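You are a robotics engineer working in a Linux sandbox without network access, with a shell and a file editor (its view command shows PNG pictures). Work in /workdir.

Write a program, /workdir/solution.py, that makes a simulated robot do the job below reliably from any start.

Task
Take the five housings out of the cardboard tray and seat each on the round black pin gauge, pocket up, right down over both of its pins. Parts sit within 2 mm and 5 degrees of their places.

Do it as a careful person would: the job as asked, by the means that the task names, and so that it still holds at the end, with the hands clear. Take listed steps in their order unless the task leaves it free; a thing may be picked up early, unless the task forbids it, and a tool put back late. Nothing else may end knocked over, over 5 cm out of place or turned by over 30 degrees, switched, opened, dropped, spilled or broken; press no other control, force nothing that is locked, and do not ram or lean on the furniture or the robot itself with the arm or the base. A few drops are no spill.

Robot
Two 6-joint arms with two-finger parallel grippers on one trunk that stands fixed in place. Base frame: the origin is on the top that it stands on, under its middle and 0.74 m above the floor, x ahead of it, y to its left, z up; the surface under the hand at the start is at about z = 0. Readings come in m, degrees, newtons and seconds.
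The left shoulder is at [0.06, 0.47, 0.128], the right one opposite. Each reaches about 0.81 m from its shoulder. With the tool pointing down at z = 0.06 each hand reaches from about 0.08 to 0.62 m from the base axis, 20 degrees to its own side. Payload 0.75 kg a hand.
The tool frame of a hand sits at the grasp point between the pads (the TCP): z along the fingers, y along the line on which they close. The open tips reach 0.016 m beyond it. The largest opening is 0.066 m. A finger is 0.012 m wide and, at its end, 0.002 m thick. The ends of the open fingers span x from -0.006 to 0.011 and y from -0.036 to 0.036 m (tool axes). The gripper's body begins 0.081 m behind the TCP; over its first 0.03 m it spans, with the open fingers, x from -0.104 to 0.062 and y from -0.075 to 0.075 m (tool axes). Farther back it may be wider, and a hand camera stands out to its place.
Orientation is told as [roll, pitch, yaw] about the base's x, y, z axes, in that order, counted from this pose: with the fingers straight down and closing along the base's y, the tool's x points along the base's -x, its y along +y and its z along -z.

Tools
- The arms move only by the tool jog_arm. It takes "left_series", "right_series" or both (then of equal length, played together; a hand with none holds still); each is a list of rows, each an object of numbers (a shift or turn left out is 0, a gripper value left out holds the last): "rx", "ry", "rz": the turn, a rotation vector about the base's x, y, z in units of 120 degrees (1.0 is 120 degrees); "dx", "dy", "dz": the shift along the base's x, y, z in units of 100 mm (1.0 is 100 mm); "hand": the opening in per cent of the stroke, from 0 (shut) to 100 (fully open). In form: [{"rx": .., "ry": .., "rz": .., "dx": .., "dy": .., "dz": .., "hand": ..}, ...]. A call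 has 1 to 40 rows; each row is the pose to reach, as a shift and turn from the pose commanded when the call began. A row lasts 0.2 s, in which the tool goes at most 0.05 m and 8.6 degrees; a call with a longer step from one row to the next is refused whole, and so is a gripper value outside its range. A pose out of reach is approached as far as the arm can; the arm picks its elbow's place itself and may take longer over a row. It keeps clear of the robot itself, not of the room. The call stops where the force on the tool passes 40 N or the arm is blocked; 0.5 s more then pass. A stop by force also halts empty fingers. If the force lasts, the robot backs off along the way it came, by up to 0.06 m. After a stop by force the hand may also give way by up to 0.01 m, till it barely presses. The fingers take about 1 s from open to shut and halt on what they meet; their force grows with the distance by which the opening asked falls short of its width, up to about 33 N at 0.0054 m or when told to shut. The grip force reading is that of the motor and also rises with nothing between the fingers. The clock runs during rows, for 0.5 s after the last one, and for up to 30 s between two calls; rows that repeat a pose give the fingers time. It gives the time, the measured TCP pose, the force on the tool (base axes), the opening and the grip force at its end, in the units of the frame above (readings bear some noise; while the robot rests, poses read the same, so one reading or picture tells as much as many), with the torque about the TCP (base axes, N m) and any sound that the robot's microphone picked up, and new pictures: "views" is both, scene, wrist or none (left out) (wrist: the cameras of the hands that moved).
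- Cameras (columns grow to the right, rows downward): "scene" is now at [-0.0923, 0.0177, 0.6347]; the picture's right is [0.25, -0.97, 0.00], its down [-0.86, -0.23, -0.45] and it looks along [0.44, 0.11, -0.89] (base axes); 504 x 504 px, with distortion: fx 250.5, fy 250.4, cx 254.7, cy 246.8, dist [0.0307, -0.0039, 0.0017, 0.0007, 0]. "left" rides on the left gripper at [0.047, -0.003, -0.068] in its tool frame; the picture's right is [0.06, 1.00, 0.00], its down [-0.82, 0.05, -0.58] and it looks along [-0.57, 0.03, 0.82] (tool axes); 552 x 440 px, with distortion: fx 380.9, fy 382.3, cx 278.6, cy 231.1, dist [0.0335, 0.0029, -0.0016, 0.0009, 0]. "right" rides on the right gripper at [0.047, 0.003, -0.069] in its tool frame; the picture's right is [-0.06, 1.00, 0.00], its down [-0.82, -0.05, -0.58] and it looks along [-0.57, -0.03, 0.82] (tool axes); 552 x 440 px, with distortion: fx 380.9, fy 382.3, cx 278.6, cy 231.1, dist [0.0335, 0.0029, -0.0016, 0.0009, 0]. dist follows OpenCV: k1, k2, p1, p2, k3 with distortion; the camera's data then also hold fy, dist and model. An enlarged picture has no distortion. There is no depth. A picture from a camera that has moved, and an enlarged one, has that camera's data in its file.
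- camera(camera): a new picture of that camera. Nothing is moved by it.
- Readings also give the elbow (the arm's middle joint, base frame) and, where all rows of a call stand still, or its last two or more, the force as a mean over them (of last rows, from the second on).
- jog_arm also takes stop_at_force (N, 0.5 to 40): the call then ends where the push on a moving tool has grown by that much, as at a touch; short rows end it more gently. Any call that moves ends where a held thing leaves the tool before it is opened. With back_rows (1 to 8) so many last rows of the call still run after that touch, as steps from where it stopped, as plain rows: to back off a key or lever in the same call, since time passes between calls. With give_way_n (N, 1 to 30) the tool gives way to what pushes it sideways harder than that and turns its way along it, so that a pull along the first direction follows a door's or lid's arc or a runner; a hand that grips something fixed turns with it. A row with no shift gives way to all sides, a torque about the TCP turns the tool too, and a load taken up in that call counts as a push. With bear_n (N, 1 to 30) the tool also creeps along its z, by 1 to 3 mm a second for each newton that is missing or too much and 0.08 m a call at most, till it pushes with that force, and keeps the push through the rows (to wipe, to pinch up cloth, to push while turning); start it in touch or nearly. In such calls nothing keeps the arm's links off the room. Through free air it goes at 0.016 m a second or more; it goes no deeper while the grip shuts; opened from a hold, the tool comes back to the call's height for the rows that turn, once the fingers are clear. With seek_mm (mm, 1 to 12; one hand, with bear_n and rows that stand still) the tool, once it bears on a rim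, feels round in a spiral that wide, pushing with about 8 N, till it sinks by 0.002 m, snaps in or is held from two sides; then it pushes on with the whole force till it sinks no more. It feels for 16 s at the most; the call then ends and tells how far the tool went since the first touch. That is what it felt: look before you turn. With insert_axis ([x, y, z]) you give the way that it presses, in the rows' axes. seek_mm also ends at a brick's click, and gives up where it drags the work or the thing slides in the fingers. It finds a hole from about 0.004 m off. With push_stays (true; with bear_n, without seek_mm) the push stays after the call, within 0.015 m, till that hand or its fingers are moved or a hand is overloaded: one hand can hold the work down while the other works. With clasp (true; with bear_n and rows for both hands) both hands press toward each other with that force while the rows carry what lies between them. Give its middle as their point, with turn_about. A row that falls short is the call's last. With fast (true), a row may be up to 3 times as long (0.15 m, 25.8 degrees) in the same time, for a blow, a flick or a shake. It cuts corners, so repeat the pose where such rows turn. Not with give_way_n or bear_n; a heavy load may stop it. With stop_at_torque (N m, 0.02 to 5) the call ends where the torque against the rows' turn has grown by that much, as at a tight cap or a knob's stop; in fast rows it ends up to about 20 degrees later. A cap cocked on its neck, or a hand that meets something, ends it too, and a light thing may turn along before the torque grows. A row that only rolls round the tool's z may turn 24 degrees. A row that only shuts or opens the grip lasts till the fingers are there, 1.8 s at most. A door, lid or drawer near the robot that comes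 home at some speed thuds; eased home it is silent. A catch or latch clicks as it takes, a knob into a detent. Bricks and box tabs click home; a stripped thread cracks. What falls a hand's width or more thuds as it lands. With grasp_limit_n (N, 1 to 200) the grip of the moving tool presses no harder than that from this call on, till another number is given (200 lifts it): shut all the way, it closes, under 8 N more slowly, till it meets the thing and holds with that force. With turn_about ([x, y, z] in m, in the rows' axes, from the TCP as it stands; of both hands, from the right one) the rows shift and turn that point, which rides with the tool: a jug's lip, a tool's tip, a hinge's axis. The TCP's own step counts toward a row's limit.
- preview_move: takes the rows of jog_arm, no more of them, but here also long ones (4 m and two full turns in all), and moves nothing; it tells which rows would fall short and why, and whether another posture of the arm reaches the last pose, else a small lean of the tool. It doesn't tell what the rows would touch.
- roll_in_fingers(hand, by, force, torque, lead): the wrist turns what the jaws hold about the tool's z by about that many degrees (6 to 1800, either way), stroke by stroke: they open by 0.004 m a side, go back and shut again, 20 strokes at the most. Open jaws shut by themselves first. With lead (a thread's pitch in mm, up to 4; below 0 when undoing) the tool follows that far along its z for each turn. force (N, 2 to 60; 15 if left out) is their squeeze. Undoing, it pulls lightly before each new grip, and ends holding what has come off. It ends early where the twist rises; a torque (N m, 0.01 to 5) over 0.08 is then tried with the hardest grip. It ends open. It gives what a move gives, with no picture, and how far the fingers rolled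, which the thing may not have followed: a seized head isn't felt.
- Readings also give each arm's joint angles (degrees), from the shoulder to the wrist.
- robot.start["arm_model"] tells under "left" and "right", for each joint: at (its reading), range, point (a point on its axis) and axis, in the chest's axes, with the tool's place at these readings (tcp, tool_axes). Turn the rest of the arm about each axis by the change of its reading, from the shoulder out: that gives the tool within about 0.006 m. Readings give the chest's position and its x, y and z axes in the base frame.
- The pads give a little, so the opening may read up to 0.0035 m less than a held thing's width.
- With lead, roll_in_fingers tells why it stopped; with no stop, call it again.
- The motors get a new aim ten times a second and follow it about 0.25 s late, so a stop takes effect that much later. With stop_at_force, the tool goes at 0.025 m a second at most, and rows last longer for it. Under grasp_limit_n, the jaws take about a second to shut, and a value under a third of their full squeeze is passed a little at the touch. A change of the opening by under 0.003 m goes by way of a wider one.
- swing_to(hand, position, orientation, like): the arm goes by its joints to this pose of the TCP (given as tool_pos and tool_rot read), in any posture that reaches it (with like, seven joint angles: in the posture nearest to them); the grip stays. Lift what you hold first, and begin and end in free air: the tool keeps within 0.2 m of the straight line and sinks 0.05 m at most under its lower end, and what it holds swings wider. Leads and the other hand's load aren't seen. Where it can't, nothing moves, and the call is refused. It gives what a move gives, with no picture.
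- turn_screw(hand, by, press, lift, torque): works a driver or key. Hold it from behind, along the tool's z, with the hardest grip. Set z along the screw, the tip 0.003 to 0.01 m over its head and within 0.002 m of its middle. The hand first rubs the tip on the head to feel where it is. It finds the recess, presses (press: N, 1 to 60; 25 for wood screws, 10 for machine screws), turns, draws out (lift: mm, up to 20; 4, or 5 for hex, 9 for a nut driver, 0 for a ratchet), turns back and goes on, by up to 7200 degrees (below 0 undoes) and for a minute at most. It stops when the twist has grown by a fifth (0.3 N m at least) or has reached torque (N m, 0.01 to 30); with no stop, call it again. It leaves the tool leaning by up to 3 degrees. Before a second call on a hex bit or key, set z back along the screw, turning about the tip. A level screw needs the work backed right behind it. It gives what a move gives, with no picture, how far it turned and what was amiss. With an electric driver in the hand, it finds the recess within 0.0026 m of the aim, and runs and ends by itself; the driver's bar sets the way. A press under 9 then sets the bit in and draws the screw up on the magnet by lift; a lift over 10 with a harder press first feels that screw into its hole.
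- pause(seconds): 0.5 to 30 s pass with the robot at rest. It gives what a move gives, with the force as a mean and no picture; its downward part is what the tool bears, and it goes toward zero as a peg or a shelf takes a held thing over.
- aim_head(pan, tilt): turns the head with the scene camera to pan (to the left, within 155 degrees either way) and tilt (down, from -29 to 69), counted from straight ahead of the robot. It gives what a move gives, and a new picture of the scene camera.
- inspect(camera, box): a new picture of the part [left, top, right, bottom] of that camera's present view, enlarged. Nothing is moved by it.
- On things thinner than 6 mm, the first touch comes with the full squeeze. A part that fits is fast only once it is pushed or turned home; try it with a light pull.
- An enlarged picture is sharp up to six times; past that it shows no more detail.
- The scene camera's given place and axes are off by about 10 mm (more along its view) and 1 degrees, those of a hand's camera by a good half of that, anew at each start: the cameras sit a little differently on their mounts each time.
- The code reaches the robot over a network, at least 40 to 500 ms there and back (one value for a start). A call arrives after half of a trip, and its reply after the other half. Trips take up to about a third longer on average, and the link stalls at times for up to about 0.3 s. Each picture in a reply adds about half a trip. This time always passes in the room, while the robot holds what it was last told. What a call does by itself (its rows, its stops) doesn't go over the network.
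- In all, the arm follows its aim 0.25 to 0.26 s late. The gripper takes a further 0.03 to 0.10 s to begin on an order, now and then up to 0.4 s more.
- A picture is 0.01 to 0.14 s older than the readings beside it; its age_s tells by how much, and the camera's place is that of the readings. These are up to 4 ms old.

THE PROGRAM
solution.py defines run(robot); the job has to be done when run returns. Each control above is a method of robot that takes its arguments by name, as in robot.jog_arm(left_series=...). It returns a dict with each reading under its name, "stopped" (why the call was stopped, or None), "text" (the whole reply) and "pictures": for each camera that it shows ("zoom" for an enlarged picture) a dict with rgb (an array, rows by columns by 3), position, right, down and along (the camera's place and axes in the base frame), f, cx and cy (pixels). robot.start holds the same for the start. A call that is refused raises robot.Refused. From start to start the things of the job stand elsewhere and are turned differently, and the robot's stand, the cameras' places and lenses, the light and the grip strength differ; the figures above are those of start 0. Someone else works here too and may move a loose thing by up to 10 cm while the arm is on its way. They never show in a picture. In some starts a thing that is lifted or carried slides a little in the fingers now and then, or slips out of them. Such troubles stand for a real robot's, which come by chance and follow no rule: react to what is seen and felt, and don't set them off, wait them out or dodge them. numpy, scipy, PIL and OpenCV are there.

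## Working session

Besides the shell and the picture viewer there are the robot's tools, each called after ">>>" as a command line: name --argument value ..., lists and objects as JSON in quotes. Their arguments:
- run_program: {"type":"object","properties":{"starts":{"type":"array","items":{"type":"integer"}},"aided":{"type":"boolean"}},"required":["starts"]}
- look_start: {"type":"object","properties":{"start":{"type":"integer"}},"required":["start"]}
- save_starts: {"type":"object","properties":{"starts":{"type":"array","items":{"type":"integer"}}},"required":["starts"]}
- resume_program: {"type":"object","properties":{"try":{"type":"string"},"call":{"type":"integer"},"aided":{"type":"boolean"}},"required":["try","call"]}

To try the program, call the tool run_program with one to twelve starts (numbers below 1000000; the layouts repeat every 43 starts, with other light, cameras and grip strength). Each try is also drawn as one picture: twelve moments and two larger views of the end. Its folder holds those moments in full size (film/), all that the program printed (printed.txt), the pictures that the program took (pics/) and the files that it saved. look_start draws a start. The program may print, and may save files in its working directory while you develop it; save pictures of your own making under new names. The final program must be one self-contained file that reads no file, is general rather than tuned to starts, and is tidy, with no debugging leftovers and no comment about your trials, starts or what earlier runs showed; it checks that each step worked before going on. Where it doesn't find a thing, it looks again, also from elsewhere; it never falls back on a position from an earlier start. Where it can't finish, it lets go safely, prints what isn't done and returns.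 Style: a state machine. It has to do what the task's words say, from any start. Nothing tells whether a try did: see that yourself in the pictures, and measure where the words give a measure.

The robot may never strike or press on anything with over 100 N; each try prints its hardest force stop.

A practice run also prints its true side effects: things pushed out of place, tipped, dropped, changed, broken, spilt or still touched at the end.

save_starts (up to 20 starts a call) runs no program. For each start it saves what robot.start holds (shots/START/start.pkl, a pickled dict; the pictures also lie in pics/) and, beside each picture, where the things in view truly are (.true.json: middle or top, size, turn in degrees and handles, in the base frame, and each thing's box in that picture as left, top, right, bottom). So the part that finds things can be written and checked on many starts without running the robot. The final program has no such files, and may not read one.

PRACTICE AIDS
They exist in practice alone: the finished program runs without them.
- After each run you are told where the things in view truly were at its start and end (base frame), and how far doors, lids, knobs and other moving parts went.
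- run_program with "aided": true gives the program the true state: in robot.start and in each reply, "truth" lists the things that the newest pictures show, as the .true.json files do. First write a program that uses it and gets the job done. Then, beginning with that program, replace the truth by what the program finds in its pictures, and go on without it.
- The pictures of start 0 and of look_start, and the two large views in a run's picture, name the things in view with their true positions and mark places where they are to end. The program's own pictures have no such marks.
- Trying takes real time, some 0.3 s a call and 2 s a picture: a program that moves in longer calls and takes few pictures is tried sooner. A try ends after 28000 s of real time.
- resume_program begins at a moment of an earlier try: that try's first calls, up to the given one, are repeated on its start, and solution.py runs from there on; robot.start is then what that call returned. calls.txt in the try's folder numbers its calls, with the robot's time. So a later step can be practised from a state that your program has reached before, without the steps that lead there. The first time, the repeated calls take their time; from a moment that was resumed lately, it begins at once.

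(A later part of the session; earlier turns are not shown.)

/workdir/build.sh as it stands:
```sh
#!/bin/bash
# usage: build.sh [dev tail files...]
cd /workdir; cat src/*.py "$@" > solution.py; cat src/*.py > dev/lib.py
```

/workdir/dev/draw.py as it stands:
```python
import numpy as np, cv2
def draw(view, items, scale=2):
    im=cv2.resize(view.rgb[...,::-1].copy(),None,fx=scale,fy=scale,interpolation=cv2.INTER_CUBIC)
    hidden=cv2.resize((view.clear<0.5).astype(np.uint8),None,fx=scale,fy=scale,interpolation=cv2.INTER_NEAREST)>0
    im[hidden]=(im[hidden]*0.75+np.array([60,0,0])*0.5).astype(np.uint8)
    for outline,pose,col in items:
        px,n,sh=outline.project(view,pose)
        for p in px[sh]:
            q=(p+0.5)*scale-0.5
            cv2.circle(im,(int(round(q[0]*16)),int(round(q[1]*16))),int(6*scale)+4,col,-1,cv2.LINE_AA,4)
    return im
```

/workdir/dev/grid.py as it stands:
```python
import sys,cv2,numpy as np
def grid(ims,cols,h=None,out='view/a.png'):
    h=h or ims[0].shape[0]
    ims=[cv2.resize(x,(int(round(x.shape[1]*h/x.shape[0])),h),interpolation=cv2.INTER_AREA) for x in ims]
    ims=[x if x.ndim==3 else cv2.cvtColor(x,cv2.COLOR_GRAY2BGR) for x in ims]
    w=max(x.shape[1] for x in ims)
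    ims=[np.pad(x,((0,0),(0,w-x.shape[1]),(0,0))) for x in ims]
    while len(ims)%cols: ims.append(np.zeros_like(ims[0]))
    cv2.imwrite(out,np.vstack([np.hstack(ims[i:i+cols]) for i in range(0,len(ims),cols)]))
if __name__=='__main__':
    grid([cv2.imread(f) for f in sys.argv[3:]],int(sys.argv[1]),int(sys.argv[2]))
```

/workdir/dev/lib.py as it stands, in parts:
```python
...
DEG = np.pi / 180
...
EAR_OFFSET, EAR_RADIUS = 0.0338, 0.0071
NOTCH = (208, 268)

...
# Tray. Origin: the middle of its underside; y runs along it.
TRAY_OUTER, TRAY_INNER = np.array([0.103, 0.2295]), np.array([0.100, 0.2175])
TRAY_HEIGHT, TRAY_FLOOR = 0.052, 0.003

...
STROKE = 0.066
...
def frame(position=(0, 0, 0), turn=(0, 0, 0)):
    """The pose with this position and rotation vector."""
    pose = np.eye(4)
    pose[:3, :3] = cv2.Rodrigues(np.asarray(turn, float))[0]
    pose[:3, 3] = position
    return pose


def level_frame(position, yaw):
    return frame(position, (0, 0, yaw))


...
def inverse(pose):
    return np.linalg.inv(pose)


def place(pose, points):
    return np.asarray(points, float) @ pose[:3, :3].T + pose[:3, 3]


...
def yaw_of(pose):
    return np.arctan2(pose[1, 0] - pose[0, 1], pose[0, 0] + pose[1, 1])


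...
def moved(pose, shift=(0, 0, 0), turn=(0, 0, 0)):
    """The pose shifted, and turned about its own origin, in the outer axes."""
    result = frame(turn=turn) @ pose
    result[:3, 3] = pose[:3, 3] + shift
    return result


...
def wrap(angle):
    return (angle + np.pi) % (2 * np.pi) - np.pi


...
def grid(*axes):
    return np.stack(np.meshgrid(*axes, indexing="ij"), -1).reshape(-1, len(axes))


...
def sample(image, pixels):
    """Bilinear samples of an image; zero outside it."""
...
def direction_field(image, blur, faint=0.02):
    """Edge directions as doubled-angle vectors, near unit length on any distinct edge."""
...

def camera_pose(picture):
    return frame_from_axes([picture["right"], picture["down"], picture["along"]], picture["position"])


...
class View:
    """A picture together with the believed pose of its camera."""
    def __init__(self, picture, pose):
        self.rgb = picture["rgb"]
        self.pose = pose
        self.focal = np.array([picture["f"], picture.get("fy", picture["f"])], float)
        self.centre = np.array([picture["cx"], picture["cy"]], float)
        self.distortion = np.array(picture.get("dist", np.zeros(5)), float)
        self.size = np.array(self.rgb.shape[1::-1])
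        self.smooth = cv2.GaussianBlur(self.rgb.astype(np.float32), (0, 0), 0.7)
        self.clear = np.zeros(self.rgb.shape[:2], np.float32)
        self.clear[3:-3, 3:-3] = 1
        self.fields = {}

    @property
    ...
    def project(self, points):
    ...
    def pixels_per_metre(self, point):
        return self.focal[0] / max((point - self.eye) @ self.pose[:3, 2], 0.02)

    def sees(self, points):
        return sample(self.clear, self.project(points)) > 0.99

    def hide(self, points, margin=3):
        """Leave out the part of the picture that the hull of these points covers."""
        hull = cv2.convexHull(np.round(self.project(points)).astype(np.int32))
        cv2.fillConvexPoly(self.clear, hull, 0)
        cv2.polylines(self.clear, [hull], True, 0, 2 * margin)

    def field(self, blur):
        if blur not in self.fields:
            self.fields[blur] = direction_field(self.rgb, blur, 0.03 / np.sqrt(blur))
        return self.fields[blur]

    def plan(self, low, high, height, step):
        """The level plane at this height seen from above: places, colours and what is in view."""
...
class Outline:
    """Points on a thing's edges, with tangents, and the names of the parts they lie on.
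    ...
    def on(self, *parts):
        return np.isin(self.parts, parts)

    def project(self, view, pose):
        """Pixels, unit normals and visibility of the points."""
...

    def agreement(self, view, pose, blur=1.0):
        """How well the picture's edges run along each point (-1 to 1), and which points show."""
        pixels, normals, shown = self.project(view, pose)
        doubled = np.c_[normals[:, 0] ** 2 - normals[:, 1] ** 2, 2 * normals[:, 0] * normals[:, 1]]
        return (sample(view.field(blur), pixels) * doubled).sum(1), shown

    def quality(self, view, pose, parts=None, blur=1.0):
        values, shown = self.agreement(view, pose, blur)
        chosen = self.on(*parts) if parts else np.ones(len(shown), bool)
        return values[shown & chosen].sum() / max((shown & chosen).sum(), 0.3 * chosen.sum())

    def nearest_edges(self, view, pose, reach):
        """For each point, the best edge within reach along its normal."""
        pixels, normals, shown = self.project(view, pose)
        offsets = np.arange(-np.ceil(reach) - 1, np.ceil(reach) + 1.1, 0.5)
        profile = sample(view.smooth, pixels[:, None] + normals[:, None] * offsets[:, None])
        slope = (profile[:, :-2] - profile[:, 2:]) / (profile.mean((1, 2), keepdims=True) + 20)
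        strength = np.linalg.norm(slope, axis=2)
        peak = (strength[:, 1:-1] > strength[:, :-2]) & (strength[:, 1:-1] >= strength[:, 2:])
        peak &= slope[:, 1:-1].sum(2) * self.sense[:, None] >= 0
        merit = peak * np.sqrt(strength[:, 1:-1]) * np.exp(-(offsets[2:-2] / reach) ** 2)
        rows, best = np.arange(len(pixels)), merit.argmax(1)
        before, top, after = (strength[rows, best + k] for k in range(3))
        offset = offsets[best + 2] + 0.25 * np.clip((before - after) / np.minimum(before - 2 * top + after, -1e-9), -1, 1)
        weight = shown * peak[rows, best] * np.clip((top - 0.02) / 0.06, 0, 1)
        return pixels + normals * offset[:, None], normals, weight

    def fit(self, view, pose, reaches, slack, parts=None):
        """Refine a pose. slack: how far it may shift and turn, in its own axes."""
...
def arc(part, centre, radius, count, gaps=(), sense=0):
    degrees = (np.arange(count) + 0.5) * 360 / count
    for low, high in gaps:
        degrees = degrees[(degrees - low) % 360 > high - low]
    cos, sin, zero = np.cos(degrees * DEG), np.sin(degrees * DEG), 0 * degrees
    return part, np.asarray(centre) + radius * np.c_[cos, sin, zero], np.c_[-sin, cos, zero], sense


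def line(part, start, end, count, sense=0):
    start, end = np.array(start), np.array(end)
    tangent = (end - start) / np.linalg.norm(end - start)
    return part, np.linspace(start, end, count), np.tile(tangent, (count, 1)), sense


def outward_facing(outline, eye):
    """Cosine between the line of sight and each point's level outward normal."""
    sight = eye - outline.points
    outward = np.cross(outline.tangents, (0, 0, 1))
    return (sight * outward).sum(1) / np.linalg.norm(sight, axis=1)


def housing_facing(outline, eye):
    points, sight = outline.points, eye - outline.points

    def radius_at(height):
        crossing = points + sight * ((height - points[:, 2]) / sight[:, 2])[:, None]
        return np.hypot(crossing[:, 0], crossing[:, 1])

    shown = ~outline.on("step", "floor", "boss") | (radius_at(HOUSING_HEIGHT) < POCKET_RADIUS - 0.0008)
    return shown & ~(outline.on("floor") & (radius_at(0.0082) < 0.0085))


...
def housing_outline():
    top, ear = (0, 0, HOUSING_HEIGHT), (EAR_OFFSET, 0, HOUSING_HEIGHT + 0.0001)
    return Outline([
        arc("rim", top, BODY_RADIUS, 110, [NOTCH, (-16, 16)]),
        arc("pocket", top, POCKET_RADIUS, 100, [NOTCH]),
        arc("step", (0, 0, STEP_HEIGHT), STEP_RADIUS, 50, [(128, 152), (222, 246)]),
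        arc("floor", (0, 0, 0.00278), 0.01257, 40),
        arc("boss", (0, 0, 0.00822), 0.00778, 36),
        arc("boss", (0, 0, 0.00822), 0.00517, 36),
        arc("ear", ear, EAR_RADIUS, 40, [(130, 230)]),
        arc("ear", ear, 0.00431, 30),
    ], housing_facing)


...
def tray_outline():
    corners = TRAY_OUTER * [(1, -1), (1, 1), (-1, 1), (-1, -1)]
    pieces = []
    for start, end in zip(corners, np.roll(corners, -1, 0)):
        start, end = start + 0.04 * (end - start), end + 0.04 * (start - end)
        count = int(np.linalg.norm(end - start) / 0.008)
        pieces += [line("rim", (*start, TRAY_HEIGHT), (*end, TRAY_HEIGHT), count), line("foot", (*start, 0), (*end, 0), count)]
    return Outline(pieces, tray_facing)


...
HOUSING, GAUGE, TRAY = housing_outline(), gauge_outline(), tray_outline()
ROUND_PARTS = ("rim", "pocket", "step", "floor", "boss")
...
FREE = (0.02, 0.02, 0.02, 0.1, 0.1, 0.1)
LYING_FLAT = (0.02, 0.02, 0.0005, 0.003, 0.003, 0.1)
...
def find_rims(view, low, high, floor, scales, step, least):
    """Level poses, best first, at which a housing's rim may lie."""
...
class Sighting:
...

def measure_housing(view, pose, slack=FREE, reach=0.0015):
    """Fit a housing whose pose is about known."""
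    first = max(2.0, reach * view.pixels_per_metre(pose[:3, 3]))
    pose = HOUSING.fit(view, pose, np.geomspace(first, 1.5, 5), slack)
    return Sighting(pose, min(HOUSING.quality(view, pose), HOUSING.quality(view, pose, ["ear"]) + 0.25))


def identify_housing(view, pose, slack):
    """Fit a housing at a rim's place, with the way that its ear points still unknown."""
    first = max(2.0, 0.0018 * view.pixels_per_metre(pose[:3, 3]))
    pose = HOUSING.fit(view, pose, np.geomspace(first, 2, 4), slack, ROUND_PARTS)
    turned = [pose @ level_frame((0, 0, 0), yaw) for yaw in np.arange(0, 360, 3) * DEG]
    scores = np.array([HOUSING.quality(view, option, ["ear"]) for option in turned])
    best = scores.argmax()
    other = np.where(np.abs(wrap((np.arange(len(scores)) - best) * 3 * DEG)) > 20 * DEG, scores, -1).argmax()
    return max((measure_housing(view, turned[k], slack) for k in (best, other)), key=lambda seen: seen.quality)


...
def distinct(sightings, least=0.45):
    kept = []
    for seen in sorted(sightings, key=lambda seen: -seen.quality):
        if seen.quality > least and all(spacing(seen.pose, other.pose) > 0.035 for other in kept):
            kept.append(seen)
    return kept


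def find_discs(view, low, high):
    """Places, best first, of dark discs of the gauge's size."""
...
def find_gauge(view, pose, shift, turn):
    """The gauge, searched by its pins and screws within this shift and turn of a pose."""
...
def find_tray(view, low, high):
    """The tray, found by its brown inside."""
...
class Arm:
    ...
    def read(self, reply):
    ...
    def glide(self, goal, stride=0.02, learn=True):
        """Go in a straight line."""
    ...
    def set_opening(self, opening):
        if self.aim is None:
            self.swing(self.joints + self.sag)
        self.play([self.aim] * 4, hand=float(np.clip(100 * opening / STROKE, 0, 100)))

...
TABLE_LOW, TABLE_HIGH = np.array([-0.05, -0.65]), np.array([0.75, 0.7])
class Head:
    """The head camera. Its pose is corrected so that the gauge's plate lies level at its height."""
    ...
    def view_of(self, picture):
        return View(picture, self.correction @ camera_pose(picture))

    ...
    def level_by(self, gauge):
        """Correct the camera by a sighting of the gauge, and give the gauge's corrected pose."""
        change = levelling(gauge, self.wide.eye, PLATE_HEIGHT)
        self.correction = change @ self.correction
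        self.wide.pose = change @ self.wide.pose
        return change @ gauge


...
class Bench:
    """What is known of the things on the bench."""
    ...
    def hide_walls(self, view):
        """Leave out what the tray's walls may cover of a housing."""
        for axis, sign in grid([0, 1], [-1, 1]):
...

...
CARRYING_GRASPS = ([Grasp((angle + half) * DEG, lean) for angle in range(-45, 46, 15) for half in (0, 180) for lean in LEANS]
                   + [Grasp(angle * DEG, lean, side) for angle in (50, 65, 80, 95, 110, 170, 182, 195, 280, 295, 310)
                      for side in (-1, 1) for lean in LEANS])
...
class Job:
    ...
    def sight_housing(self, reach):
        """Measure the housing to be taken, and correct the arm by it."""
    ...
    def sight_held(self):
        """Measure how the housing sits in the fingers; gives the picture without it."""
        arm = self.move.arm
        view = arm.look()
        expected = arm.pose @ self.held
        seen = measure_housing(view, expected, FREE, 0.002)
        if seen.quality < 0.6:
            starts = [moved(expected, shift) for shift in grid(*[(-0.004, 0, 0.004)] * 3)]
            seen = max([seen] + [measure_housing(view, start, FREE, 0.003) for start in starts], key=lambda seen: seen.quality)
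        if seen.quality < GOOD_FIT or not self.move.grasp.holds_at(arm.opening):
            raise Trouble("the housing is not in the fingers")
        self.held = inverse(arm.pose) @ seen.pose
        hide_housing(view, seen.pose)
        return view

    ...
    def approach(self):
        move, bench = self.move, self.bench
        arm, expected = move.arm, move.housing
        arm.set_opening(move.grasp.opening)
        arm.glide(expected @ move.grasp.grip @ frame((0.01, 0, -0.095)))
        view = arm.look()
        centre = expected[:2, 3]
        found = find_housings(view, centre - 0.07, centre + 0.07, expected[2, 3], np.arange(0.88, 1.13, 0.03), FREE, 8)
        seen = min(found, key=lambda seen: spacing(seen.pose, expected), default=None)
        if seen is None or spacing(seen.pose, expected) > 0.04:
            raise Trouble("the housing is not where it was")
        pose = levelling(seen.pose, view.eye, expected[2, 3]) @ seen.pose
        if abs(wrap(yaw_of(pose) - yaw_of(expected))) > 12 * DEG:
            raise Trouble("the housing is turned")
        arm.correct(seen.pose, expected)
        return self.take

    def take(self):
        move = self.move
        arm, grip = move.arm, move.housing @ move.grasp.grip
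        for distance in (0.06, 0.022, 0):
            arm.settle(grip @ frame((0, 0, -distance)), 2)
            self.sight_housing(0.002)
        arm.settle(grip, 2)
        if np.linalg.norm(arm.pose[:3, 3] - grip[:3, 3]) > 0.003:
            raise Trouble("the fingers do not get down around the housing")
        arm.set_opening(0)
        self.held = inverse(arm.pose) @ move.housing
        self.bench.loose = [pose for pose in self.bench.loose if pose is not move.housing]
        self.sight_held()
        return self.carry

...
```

View /workdir/view/a.png

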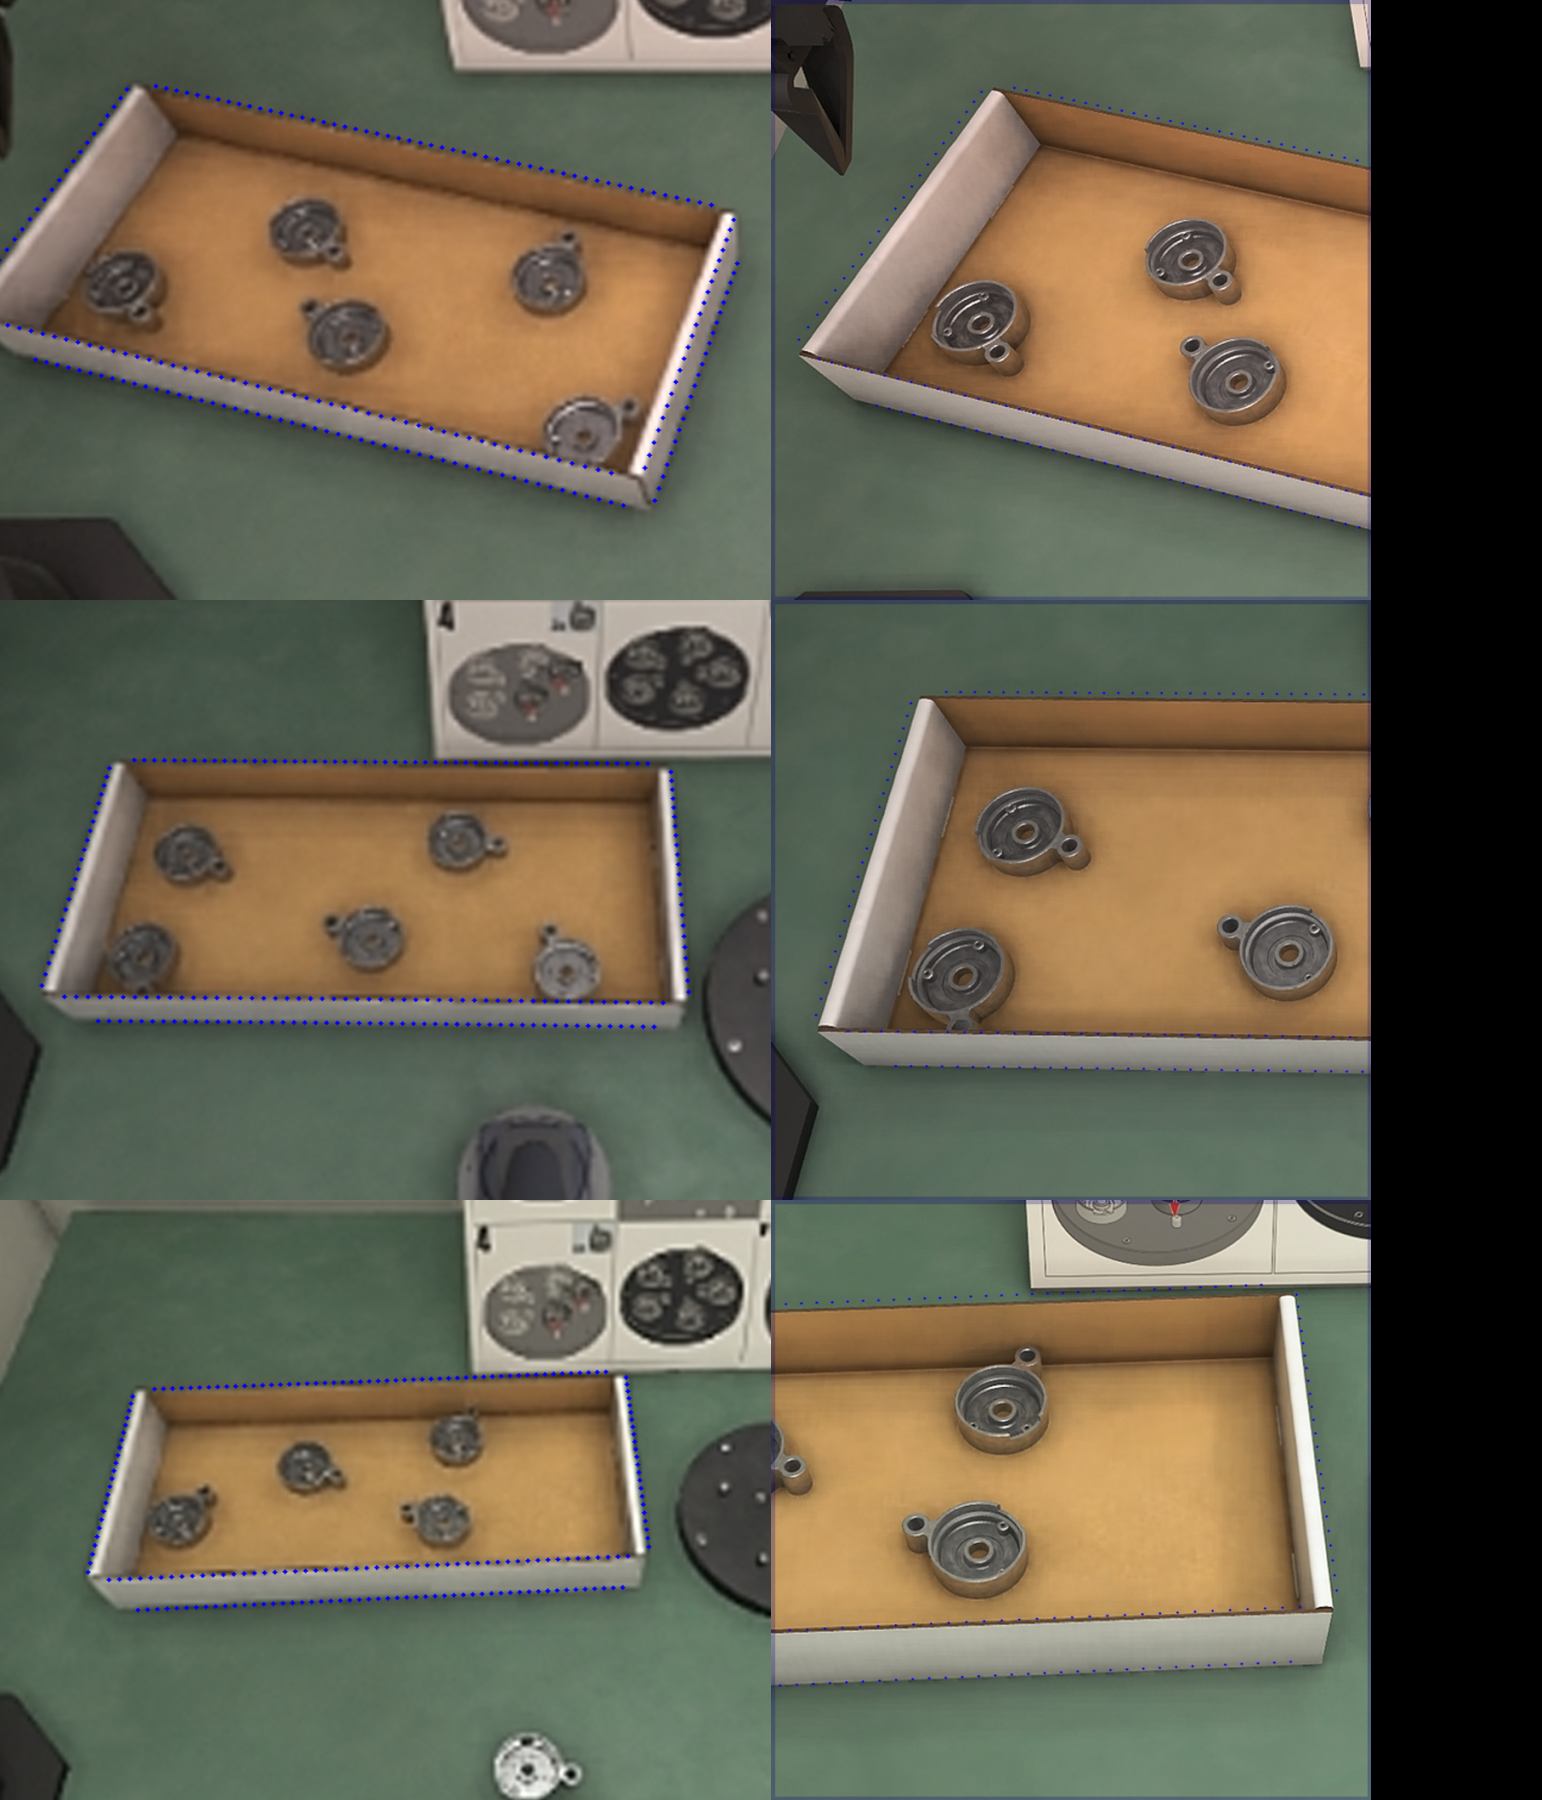

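```bash
cd /workdir && cat > dev/t7.py <<'EOF'
import sys,pickle,json,time; sys.path.insert(0,'dev')
from lib import *
from scipy.optimize import least_squares
from grid import grid as mont
from draw import draw
D=[]
for d in ('011_start0','011_start1','011_start9','011_start31','011_start34','011_start40'):
    start,log=pickle.load(open(f'runs/{d}/log.pkl','rb')); gauge,tray,loose,clutter,corr=pickle.load(open(f'runs/{d}/bench.pkl','rb'))
    Z=[r['pictures']['zoom'] for n,k,r in log if n=='inspect']
    D.append([[View(p,corr@camera_pose(p)) for p in Z[1:3]],tray])
def model(p):
    a,b,H,H2,ai,bi=p; P=[]
    def rect(part,a,b,z1,z2):
        c=np.array([a,b])*[(1,-1),(1,1),(-1,1),(-1,-1)]
        for k,(s,e) in enumerate(zip(c,np.roll(c,-1,0))):
            z=z1 if k%2==0 else z2
            s,e=s+0.06*(e-s),e+0.06*(s-e); P.append(line(part,(*s,z),(*e,z),50 if k%2==0 else 22))
    rect('rim',a,b,H,H2); rect('foot',a,b,0,0); rect('floor',ai,bi,0.003,0.003)
    def facing(o,eye):
        f=outward_facing(o,eye)
        return np.select([o.on('foot'),o.on('floor')],[f>0.1,f<-0.05],(f<0)|(np.abs(o.tangents[:,1])>0.5))
    return Outline(P,facing)
p=np.array([0.1015,0.228,0.0495,0.047,0.099,0.2175]); X=np.zeros((len(D),4))
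def pose(i,x): return D[i][1]@frame((x[0],x[1],x[3]),(0,0,x[2]))
for reach in (6,5,4,3,2,2):
    o=model(p); E=[[o.nearest_edges(v,pose(i,X[i]),reach) for v in D[i][0]] for i in range(len(D))]
    def res(u):
        o=model(u[:6]); out=[]
        for i in range(len(D)):
            x=u[6+4*i:10+4*i]
            for v,(e,n,w) in zip(D[i][0],E[i]): out.append(((v.project(place(pose(i,x),o.points))-e)*n).sum(1)*w)
            out.append([x[3]/0.0003])
        return np.concatenate(out)
    r=least_squares(res,np.r_[p,X.ravel()],loss='cauchy',f_scale=reach/3,x_scale=1e-3); p=r.x[:6]; X=r.x[6:].reshape(-1,4)
    print((p*1e3).round(1),(X[:,3]*1e3).round(1))
print((X*1e3).round(1))
o=model(p); mont([draw(v,[(o,pose(i,X[i]),(255,0,0))],1) for i in range(4) for v in D[i][0]],4)
EOF
python3 dev/t7.py
```

```text
[101.3 229.   49.5  47.   99.2 217.7] [ 0.1 -3.2  0.5 -0.4  0.5 -0.4]
[101.1 229.3  49.7  46.3  99.5 217.6] [ 0.2 -0.2  0.7 -0.4  0.3 -0.2]
[101.2 229.6  49.7  45.8  99.5 217.5] [-0.   2.5  0.4 -0.8  0.1 -0.6]
[101.3 229.8  49.4  45.5  99.4 217.3] [-0.   3.9  0.3 -0.9  0.1 -0.8]
[101.3 229.8  49.5  45.5  99.5 217.3] [-0.   4.9  0.2 -1.   0.  -1. ]
[101.2 229.8  49.5  45.4  99.5 217.3] [-0.1  5.1  0.2 -1.   0.  -1. ]
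[[ 1.3 -0.5 -0.  -0.1]
 [-6.1  1.5  0.8  5.1]
 [ 2.6  0.  -5.   0.2]
 [-1.3  1.  -8.7 -1. ]
 [ 1.5 -0.1  0.6  0. ]
 [ 1.1 -2.2  2.1 -1. ]]
```

View /workdir/view/a.png

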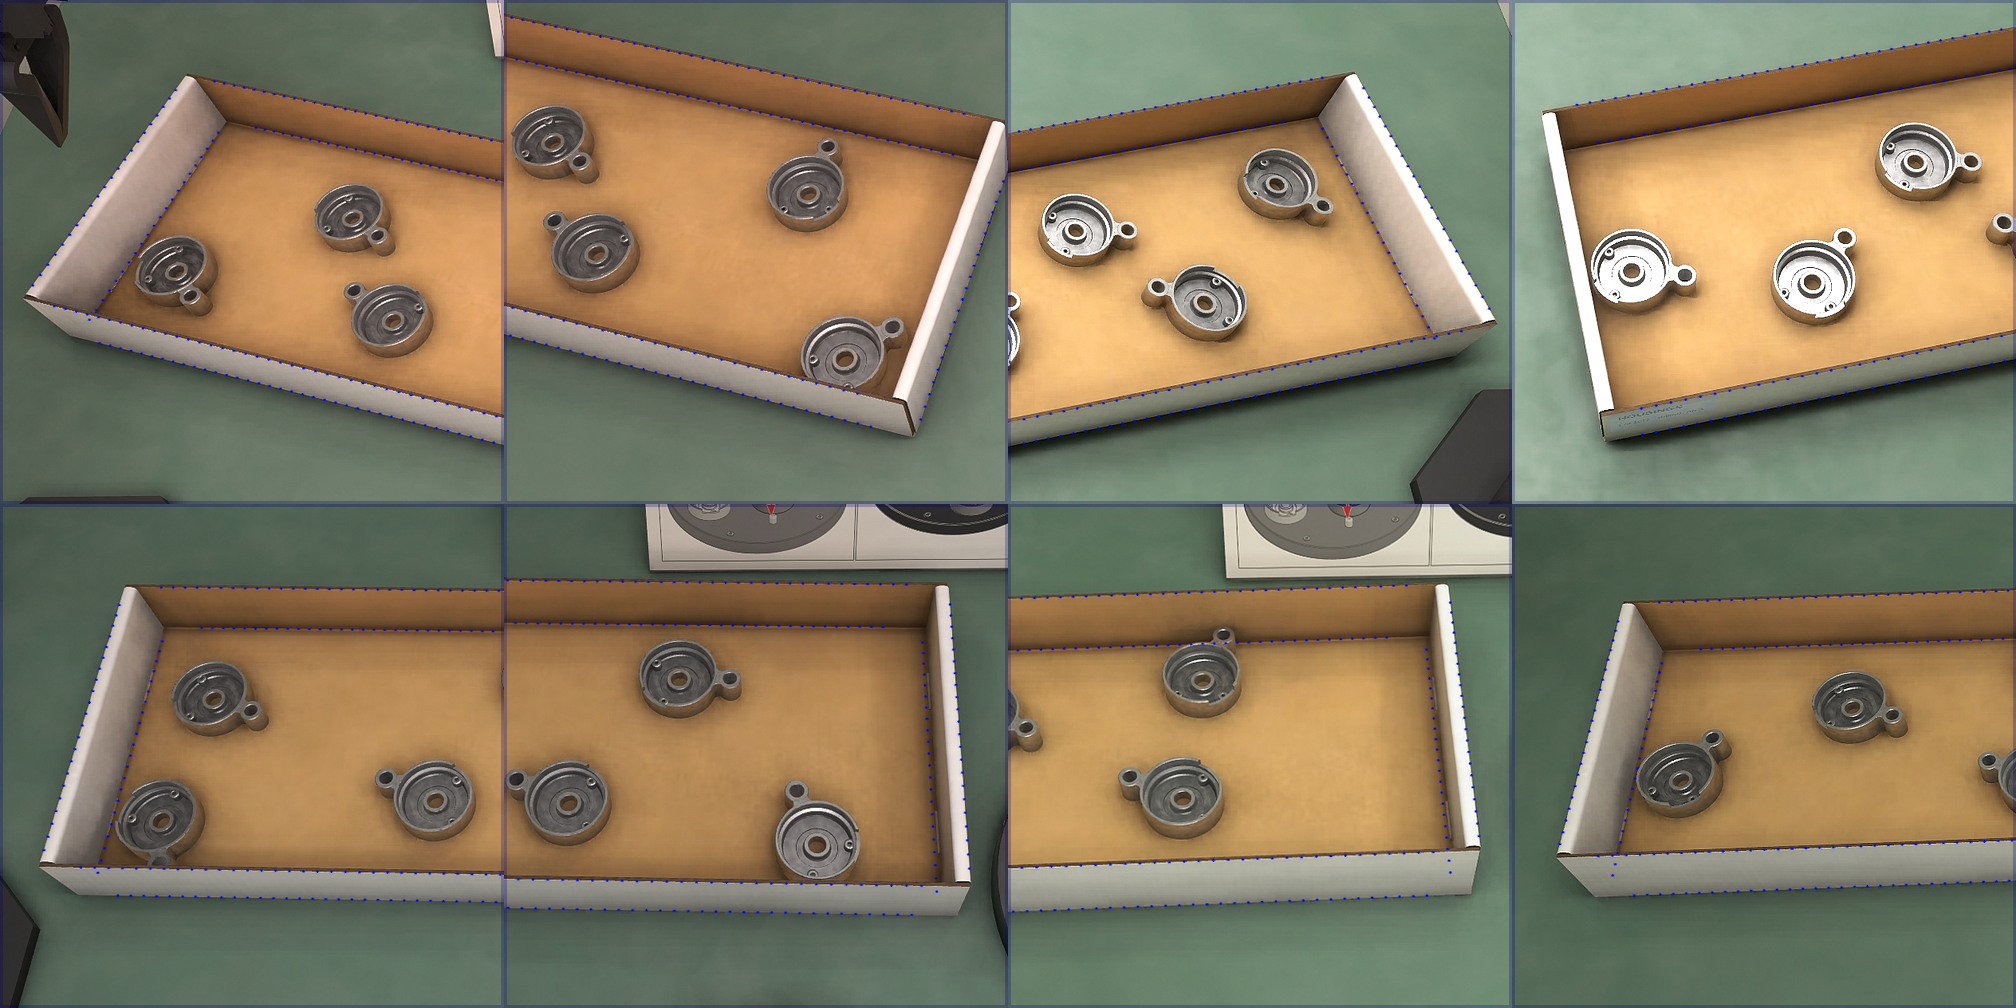

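```bash
cd /workdir && python3 - <<'EOF'
def sub(path, old, new):
    s=open(path).read(); assert s.count(old)==1,(path,old,s.count(old)); open(path,'w').write(s.replace(old,new))
A='src/a_geometry.py'; B='src/b_vision.py'
sub(A,'np.array([0.103, 0.2295]), np.array([0.100, 0.2175])','np.array([0.1013, 0.2297]), np.array([0.0994, 0.2174])')
sub(A,'TRAY_HEIGHT, TRAY_FLOOR = 0.052, 0.003','TRAY_HEIGHT, TRAY_FLOOR = 0.05, 0.003')
sub(A,'NOTCH = (208, 268)','NOTCH = (205, 266)\nSCREW_HOLES = [(-0.01681, 0.00986, 0.0091), (-0.00653, -0.01819, 0.0091)]')
sub(B,'''    for start, end in zip(corners, np.roll(corners, -1, 0)):''','''    for start, end, top in zip(corners, np.roll(corners, -1, 0), (0.0495, 0.0455) * 2):''')
sub(B,'''(*start, TRAY_HEIGHT), (*end, TRAY_HEIGHT)''','''(*start, top), (*end, top)''')
sub(B,'''[(128, 152), (222, 246)]''','''[(139, 160), (240, 261)]''')
sub(B,'''        arc("ear", ear, 0.00431, 30),
''','''        arc("ear", ear, 0.00431, 30),
        *(arc("hole", hole, 0.00123, 12, sense=-1) for hole in SCREW_HOLES),
''')
sub(B,'''outline.on("step", "floor", "boss")''','''outline.on("step", "floor", "boss", "hole")''')
sub(B,'''        return values[shown & chosen].sum() / max((shown & chosen).sum(), 0.3 * chosen.sum())''','''        return values[shown & chosen].sum() / max((shown & chosen).sum(), least_share * chosen.sum())''')
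sub(B,'''    def quality(self, view, pose, parts=None, blur=1.0):
        values, shown = self.agreement(view, pose, blur)''','''    def quality(self, view, pose, parts=None, least_share=0.3):
        """Mean agreement, lessened where less than this share of the points shows."""
        values, shown = self.agreement(view, pose)''')
sub(B,'''    def agreement(self, view, pose, blur=1.0):''','''    def agreement(self, view, pose):''')
sub(B,'''sample(view.field(blur), pixels)''','''sample(view.field, pixels)''')
sub(B,'''    def field(self, blur):
        if blur not in self.fields:
            self.fields[blur] = direction_field(self.rgb, blur, 0.03 / np.sqrt(blur))
        return self.fields[blur]

''','')
sub(B,'''        self.fields = {}
''','''        self.field = direction_field(self.rgb, 1.0, min(0.03, 0.01 + 0.0002 * np.median(self.rgb)))
''')
sub(B,'''    return Sighting(pose, min(HOUSING.quality(view, pose), HOUSING.quality(view, pose, ["ear"]) + 0.25))
''','''    doubt = min(heading_score(view, pose), 0)
    return Sighting(pose, HOUSING.quality(view, pose, least_share=0.5) + doubt)


def heading_score(view, pose):
    """How much the ear and the screw holes speak for this heading, or against it; 0 if hidden."""
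    values, shown = HOUSING.agreement(view, pose)
    marks = HOUSING.on("ear", "hole")
    return (values[shown & marks] - 0.3).sum() / marks.sum()
''')
sub(B,'''np.array([HOUSING.quality(view, option, ["ear"]) for option in turned])''','''np.array([heading_score(view, option) for option in turned])''')
sub(B,'''    return max((measure_housing(view, turned[k], slack) for k in (best, other)), key=lambda seen: seen.quality)''','''    fits = [measure_housing(view, turned[k], slack) for k in (best, other)]
    return max(fits, key=lambda seen: heading_score(view, seen.pose))''')
sub('src/e_plan.py','(50, 65, 80, 95, 110, 170, 182, 195, 280, 295, 310)','(45, 60, 75, 90, 105, 118, 182, 193, 283, 298, 313)')
F='src/f_job.py'
sub(F,'''        arm.set_opening(move.grasp.opening)
        arm.glide(expected @ move.grasp.grip @ frame((0.01, 0, -0.095)))''','''        arm.set_opening(STROKE)
        arm.glide(expected @ move.grasp.grip @ frame((0.012, 0, -0.1)))''')
sub(F,'''        arm, grip = move.arm, move.housing @ move.grasp.grip
''','''        arm, grip = move.arm, move.housing @ move.grasp.grip
        arm.set_opening(move.grasp.opening)
''')
EOF
cat > dev/s2.py <<'EOF'
# offline: survey tiles of logged runs against the truth
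import sys,pickle,json,time,glob; sys.path.insert(0,'dev')
from lib import *
def pic(p): return p if p['rgb'].ndim==3 else dict(p,rgb=cv2.imdecode(p['rgb'],1))
class Fake:
    def __init__(s,log): s.log=log
for d in sys.argv[1:]:
    start,log=pickle.load(open(f'{d}/log.pkl','rb'))
    W=[r for n,k,r in log if n=='camera' and 'scene' in r['pictures']]
    Z=[pic(r['pictures']['zoom']) for n,k,r in log if n=='inspect']
    h=Head(None); h.wide=h.view_of(pic(W[0]['pictures']['scene']))
    disc=find_discs(h.wide,TABLE_LOW,TABLE_HIGH)[0]
    s=find_gauge(h.view_of(Z[0]),level_frame(disc,0),0.012,36*DEG); g=h.level_by(s.pose)
    b=Bench([]); b.gauge=g; tr=find_tray(h.view_of(pic(W[1]['pictures']['scene'])),TABLE_LOW,TABLE_HIGH); b.tray=tr.pose
    T=[x for x in W[1]['truth'] if 'hous' in x['name']]; tt=[x for x in W[1]['truth'] if 'tray' in x['name']][0]
    out=[]
    for p,y in zip(Z[1:3],(-0.11,0.11)):
        v=h.view_of(p); b.hide_walls(v); c=place(b.tray,(0,y,0))[:2]
        if not v.sees(np.r_[c,0.003]) or np.linalg.norm(v.project(np.r_[c,0])-v.size/2)>100: c=place(b.tray,(0,-y,0))[:2]
        rims=find_rims(v,c-0.15,c+0.15,0.003,[1],0.001,0.1)[:14]
        out+=[identify_housing(v,r,LYING_FLAT) for r in rims]
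    e=b.tray[:2,3]-tt['centre'][:2]; txt=''
    for s in distinct(out,0.2):
        c=place(s.pose,(0.0078,0,0))[:2]-e; x=min(T,key=lambda x:np.linalg.norm(c-x['centre'][:2])); dd=np.linalg.norm(c-x['centre'][:2])
        txt+=f" {s.quality:.2f}" + (f"({dd*1e3:.0f}mm {wrap(yaw_of(s.pose)-x['yaw']*DEG)/DEG:.0f})" if dd<0.02 else 'X')
    print(d[5:],f'g{s.quality:.2f} t{tr.quality:.2f}',(e*1e3).round(),txt)
EOF
bash build.sh dev/tail_dev.py; python3 dev/s2.py runs/011_*
```

```text
Traceback (most recent call last):
  File "/workdir/dev/s2.py", line 19, in <module>
    if not v.sees(np.r_[c,0.003]) or np.linalg.norm(v.project(np.r_[c,0])-v.size/2)>100: c=place(b.tray,(0,-y,0))[:2]
           ~~~~~~^^^^^^^^^^^^^^^^
  File "/workdir/dev/lib.py", line 177, in sees
    return sample(self.clear, self.project(points)) > 0.99
           ~~~~~~^^^^^^^^^^^^^^^^^^^^^^^^^^^^^^^^^^
  File "/workdir/dev/lib.py", line 123, in sample
    return values.reshape(-1, *image.shape[2:])[:count].reshape(*np.shape(pixels)[:-1], *image.shape[2:])
           ~~~~~~~~~~~~~~~~~~~~~~~~~~~~~~~~~~~~~~~~~~~~~~~~~~~~^^^^^^^^^^^^^^^^^^^^^^^^^^^^^^^^^^^^^^^^^^
TypeError: reshape() takes exactly 1 argument (0 given)
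```

>>> run_program --starts '[0]' --aided true

```text
start 0: the program ran to its end; ended at 60 s after 27 calls; force stops 0; side effects: none; picture: runs/013_start0/film.png
truly, at the start (base frame, m): deburred housing middle [0.327, 0.46, 0.012], turned -140.0 degrees; deburred housing middle [0.373, 0.341, 0.012], turned -130.0 degrees; deburred housing middle [0.295, 0.308, 0.012], turned 55.0 degrees; deburred housing middle [0.342, 0.166, 0.012], turned -20.0 degrees; deburred housing middle [0.217, 0.128, 0.012], turned -60.0 degrees; tagged cardboard tray middle [0.325, 0.284, 0.026], turned -15.0 degrees
truly, at the end (base frame, m): deburred housing middle [0.327, 0.46, 0.012], turned -140.0 degrees; deburred housing middle [0.373, 0.341, 0.012], turned -130.0 degrees; deburred housing middle [0.295, 0.308, 0.012], turned 55.0 degrees; deburred housing middle [0.342, 0.166, 0.012], turned -20.0 degrees; deburred housing middle [0.217, 0.128, 0.012], turned -60.0 degrees; tagged cardboard tray middle [0.325, 0.284, 0.026], turned -15.0 degrees; gauging leaflet middle [0.636, 0.054, 0.133], turned -91.0 degrees
take: the housing is no longer where it was
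```

```bash
cd /workdir; cut -c1-200 runs/013_start0/diag.txt | head -70
```

```text
[0] prepare
[7] locate_gauge
[9] meet_gauge
[11]     gauge q0.88 off [6.5, -2.7, 1.5, -0.9, -1.5, -0.7]  F [2.6, 2.6, -0.1]
[11] survey
[15]    loose ['(284.2,298.3,3.0 y54.8 t0.0)', '(371.5,344.5,3.0 y-130.0 t0.0)', '(325.6,460.6,3.0 y-139.7 t0.0)', '(208.9,132.5,3.0 y-59.5 t0.0)', '(326.1,166.5,3.0 y-17.0 t0.0)'] placed []
[15] choose
[15]    move left (208.9,132.5,3.0 y-59.5 t0.0) pinch 90 0 -> (180.0,-10.0,0.0 y15.0 t0.0) None
[15] approach
[18]     housing q0.84 off [-1.8, -3.6, 2.7, 0.5, 0.2, 2.5] grip-goal [-2.4, 14.2, 97.4, -0.5, -0.3, -2.8] F [-0.4, 1.9, -1.9]
[18]    move left (208.9,132.5,3.0 y-59.5 t0.0) pinch 90 0 -> (180.0,-10.0,0.0 y15.0 t0.0) None
[18] take
[23]     housing q0.83 off [0.7, 0.6, -1.8, 0.8, -0.3, 0.3] grip-goal [-0.7, -0.3, 61.8, -0.9, 0.0, -0.3] F [1.5, -3.1, -0.6]
[26] recover
[27] END cpu 13 setbacks 1
```

```bash
cd /workdir && sed -i 's/\.reshape(\*np.shape(pixels)\[:-1\], \*image.shape\[2:\])/.reshape(np.shape(pixels)[:-1] + image.shape[2:])/' src/b_vision.py && bash build.sh dev/tail_dev.py && python3 dev/s2.py runs/011_*; python3 dev/grid.py 3 440 runs/013_start0/ov/00{18,23,26}.jpg
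```

```text
011_start0 g0.22 t0.95 [-4.  2.]  0.87(4mm 0) 0.87(6mm -0) 0.86(5mm 0) 0.85(7mm 0) 0.59(6mm 3) 0.36X 0.27X 0.22X 0.22X
011_start1 g0.21 t0.97 [-4.  5.]  0.87(3mm 1) 0.71(6mm 5) 0.70(6mm 5) 0.68(6mm 4) 0.62(6mm 3) 0.23X 0.21X 0.21X 0.21X
011_start31 g0.29 t0.95 [1. 5.]  0.90(2mm -0) 0.87(3mm 0) 0.86(2mm 0) 0.71(7mm 5) 0.37X 0.29X
011_start34 g0.28 t0.95 [-9.  0.]  0.89(4mm -0) 0.86(4mm -0) 0.86(4mm 0) 0.57(6mm -0) 0.47(10mm 9) 0.28X
011_start40 g0.24 t0.95 [-7.  3.]  0.89(1mm 0) 0.88(2mm 1) 0.79(2mm -13) 0.75(7mm 4) 0.64(8mm 2) 0.25X 0.24X
011_start9 g0.28 t0.95 [ 1. -0.]  0.88(2mm -0) 0.87(4mm -0) 0.86(3mm -1) 0.85(2mm -0) 0.85(3mm -0) 0.41X 0.39X 0.28X
```

View /workdir/view/a.png

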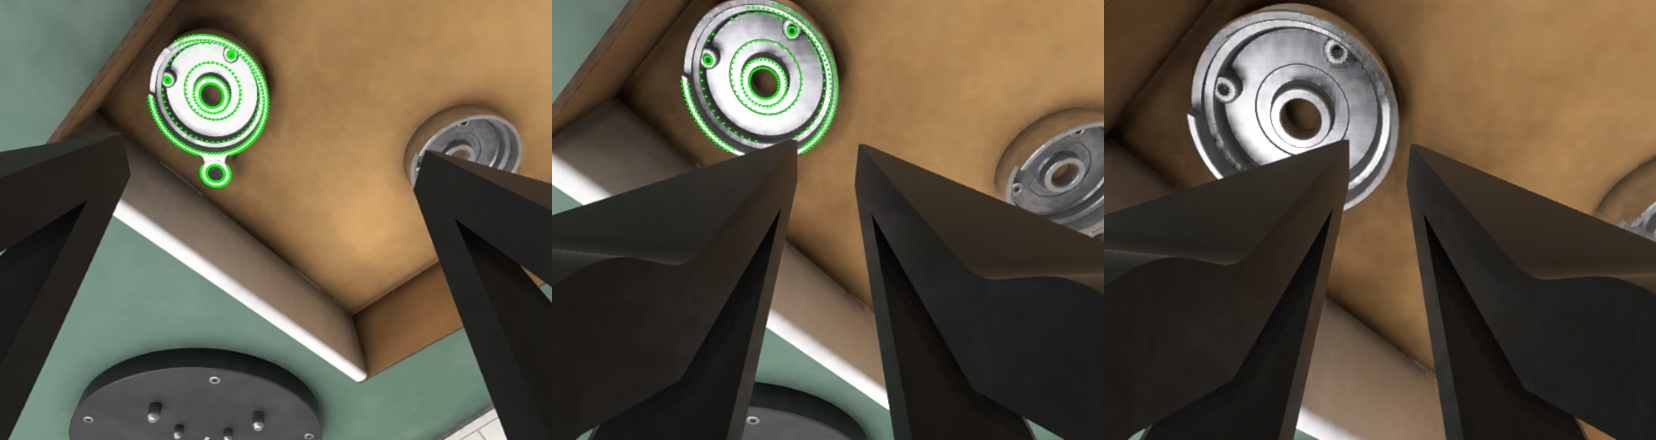

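```bash
cd /workdir && cat > dev/sub.py <<'EOF'
def sub(path, old, new):
    s=open(path).read(); assert s.count(old)==1,(path,old,s.count(old)); open(path,'w').write(s.replace(old,new))
A,B,C,D,E,F=['/workdir/src/'+n+'.py' for n in('a_geometry','b_vision','c_arm','d_bench','e_plan','f_job')]
EOF
python3 - <<'EOF'
import sys; sys.path.insert(0,'dev')
from sub import *
sub(B,'''        hull = cv2.convexHull(np.round(self.project(points)).astype(np.int32))
        cv2.fillConvexPoly(self.clear, hull, 0)
        cv2.polylines(self.clear, [hull], True, 0, 2 * margin)
''','''        points = np.linspace(points[:, None], points[None], 40).reshape(-1, 3)
        local = place(inverse(self.pose), points)
        ahead = np.abs(local[:, :2]).max(1) < 1.5 * local[:, 2]
        if ahead.any():
            hull = cv2.convexHull(np.round(self.project(points[ahead])).astype(np.int32))
            cv2.fillConvexPoly(self.clear, hull, 0)
            cv2.polylines(self.clear, [hull], True, 0, 2 * margin)
''')
sub(B,'''    def nearest_edges(self''','''    def slide(self, view, pose, reach, parts=None):
        """The pose, shifted in its own plane by up to reach, at which the edges agree best."""
        pixels, normals, _ = self.project(view, pose)
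        chosen = self.on(*parts) if parts else np.ones(len(pixels), bool)
        if self.facing:
            chosen &= self.facing(self, place(inverse(pose), view.eye))
        step = max(reach / 20, 1.2 / view.pixels_per_metre(pose[:3, 3]))
        steps = np.arange(-(reach // step), reach // step + 1) * step
        shifts = grid(steps, steps, [0])
        moves = view.project(place(pose, shifts)) - view.project(pose[:3, 3])
        field = sample(view.field * view.clear[..., None], pixels[chosen] + moves[:, None])
        return pose @ frame(shifts[(field * doubled_angles(normals[chosen])).sum((1, 2)).argmax()])

    def nearest_edges(self''')
sub(B,'''        doubled = np.c_[normals[:, 0] ** 2 - normals[:, 1] ** 2, 2 * normals[:, 0] * normals[:, 1]]
        return (sample(view.field, pixels) * doubled).sum(1), shown''','''        return (sample(view.field, pixels) * doubled_angles(normals)).sum(1), shown''')
sub(B,'''def camera_pose(picture):''','''def doubled_angles(normals):
    return np.c_[normals[:, 0] ** 2 - normals[:, 1] ** 2, 2 * normals[:, 0] * normals[:, 1]]


def camera_pose(picture):''')
sub(B,'''def measure_housing(view, pose, slack=FREE, reach=0.0015):
    """Fit a housing whose pose is about known."""
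    first = max(2.0, reach * view.pixels_per_metre(pose[:3, 3]))
    pose = HOUSING.fit(view, pose, np.geomspace(first, 1.5, 5), slack)
''','''def fit_housing(view, pose, slack, reach, parts=None):
    first = max(2.0, 0.001 * view.pixels_per_metre(pose[:3, 3]))
    return HOUSING.fit(view, HOUSING.slide(view, pose, reach, parts), np.geomspace(first, 1.5, 6), slack, parts)


def measure_housing(view, pose, slack=FREE, reach=0.003):
    """Fit a housing whose pose is about known."""
    pose = fit_housing(view, pose, slack, reach)
''')
sub(B,'''    first = max(2.0, 0.0018 * view.pixels_per_metre(pose[:3, 3]))
    pose = HOUSING.fit(view, pose, np.geomspace(first, 2, 4), slack, ROUND_PARTS)
''','''    pose = fit_housing(view, pose, slack, 0.008, ROUND_PARTS)
''')
sub(B,'''measure_housing(view, turned[k], slack)''','''measure_housing(view, turned[k], slack, 0.001)''')
sub(F,'''        seen = measure_housing(view, expected, FREE, 0.002)
        if seen.quality < 0.6:
            starts = [moved(expected, shift) for shift in grid(*[(-0.004, 0, 0.004)] * 3)]
            seen = max([seen] + [measure_housing(view, start, FREE, 0.003) for start in starts], key=lambda seen: seen.quality)
''','''        seen = measure_housing(view, expected)
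''')
sub(F,'self.sight_housing(0.002)','self.sight_housing(0.005)')
EOF
bash build.sh dev/tail_dev.py && python3 dev/s2.py runs/011_*
```

```text
011_start0 g0.20 t0.95 [-4.  2.]  0.88(4mm 0) 0.87(6mm -0) 0.86(4mm -0) 0.86(5mm 0) 0.85(7mm 0) 0.36X 0.22X 0.21X 0.20X
011_start1 g0.21 t0.97 [-4.  5.]  0.87(3mm 0) 0.87(3mm 1) 0.84(4mm 0) 0.80(3mm 1) 0.67(6mm 6) 0.26X 0.23X 0.21X 0.21X
011_start31 g0.25 t0.95 [1. 5.]  0.90(2mm -0) 0.88(4mm 1) 0.87(3mm 0) 0.86(2mm 0) 0.40X 0.35X 0.25X
011_start34 g0.26 t0.95 [-9.  0.]  0.89(4mm -0) 0.86(4mm -0) 0.86(3mm 0) 0.86(4mm 0) 0.63(17mm 87) 0.34X 0.26X
011_start40 g0.24 t0.95 [-7.  3.]  0.93(6mm 1) 0.91(5mm 0) 0.89(1mm 0) 0.88(2mm 1) 0.79(2mm -13) 0.24X
011_start9 g0.22 t0.95 [ 1. -0.]  0.88(2mm -0) 0.87(4mm -0) 0.86(3mm -1) 0.85(2mm -0) 0.85(3mm -0) 0.42X 0.38X 0.29X 0.22X
```

>>> run_program --starts '[0]' --aided true

```text
start 0: the program ran to its end; ended at 639 s after 282 calls; force stops 0; side effects: none; picture: runs/014_start0/film.png
truly, at the start (base frame, m): deburred housing middle [0.327, 0.46, 0.012], turned -140.0 degrees; deburred housing middle [0.373, 0.341, 0.012], turned -130.0 degrees; deburred housing middle [0.295, 0.308, 0.012], turned 55.0 degrees; deburred housing middle [0.342, 0.166, 0.012], turned -20.0 degrees; deburred housing middle [0.217, 0.128, 0.012], turned -60.0 degrees; tagged cardboard tray middle [0.325, 0.284, 0.026], turned -15.0 degrees
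truly, at the end (base frame, m): deburred housing middle [0.327, 0.46, 0.012], turned -140.0 degrees; deburred housing middle [0.373, 0.341, 0.012], turned -130.0 degrees; deburred housing middle [0.282, -0.099, 0.027], turned -36.0 degrees; deburred housing middle [0.349, -0.192, 0.027], turned 108.0 degrees; deburred housing middle [0.282, -0.17, 0.027], turned 36.0 degrees; tagged cardboard tray middle [0.325, 0.284, 0.026], turned -15.0 degrees; gauging leaflet middle [0.636, 0.054, 0.133], turned -91.0 degrees
take: the housing is no longer where it was
```

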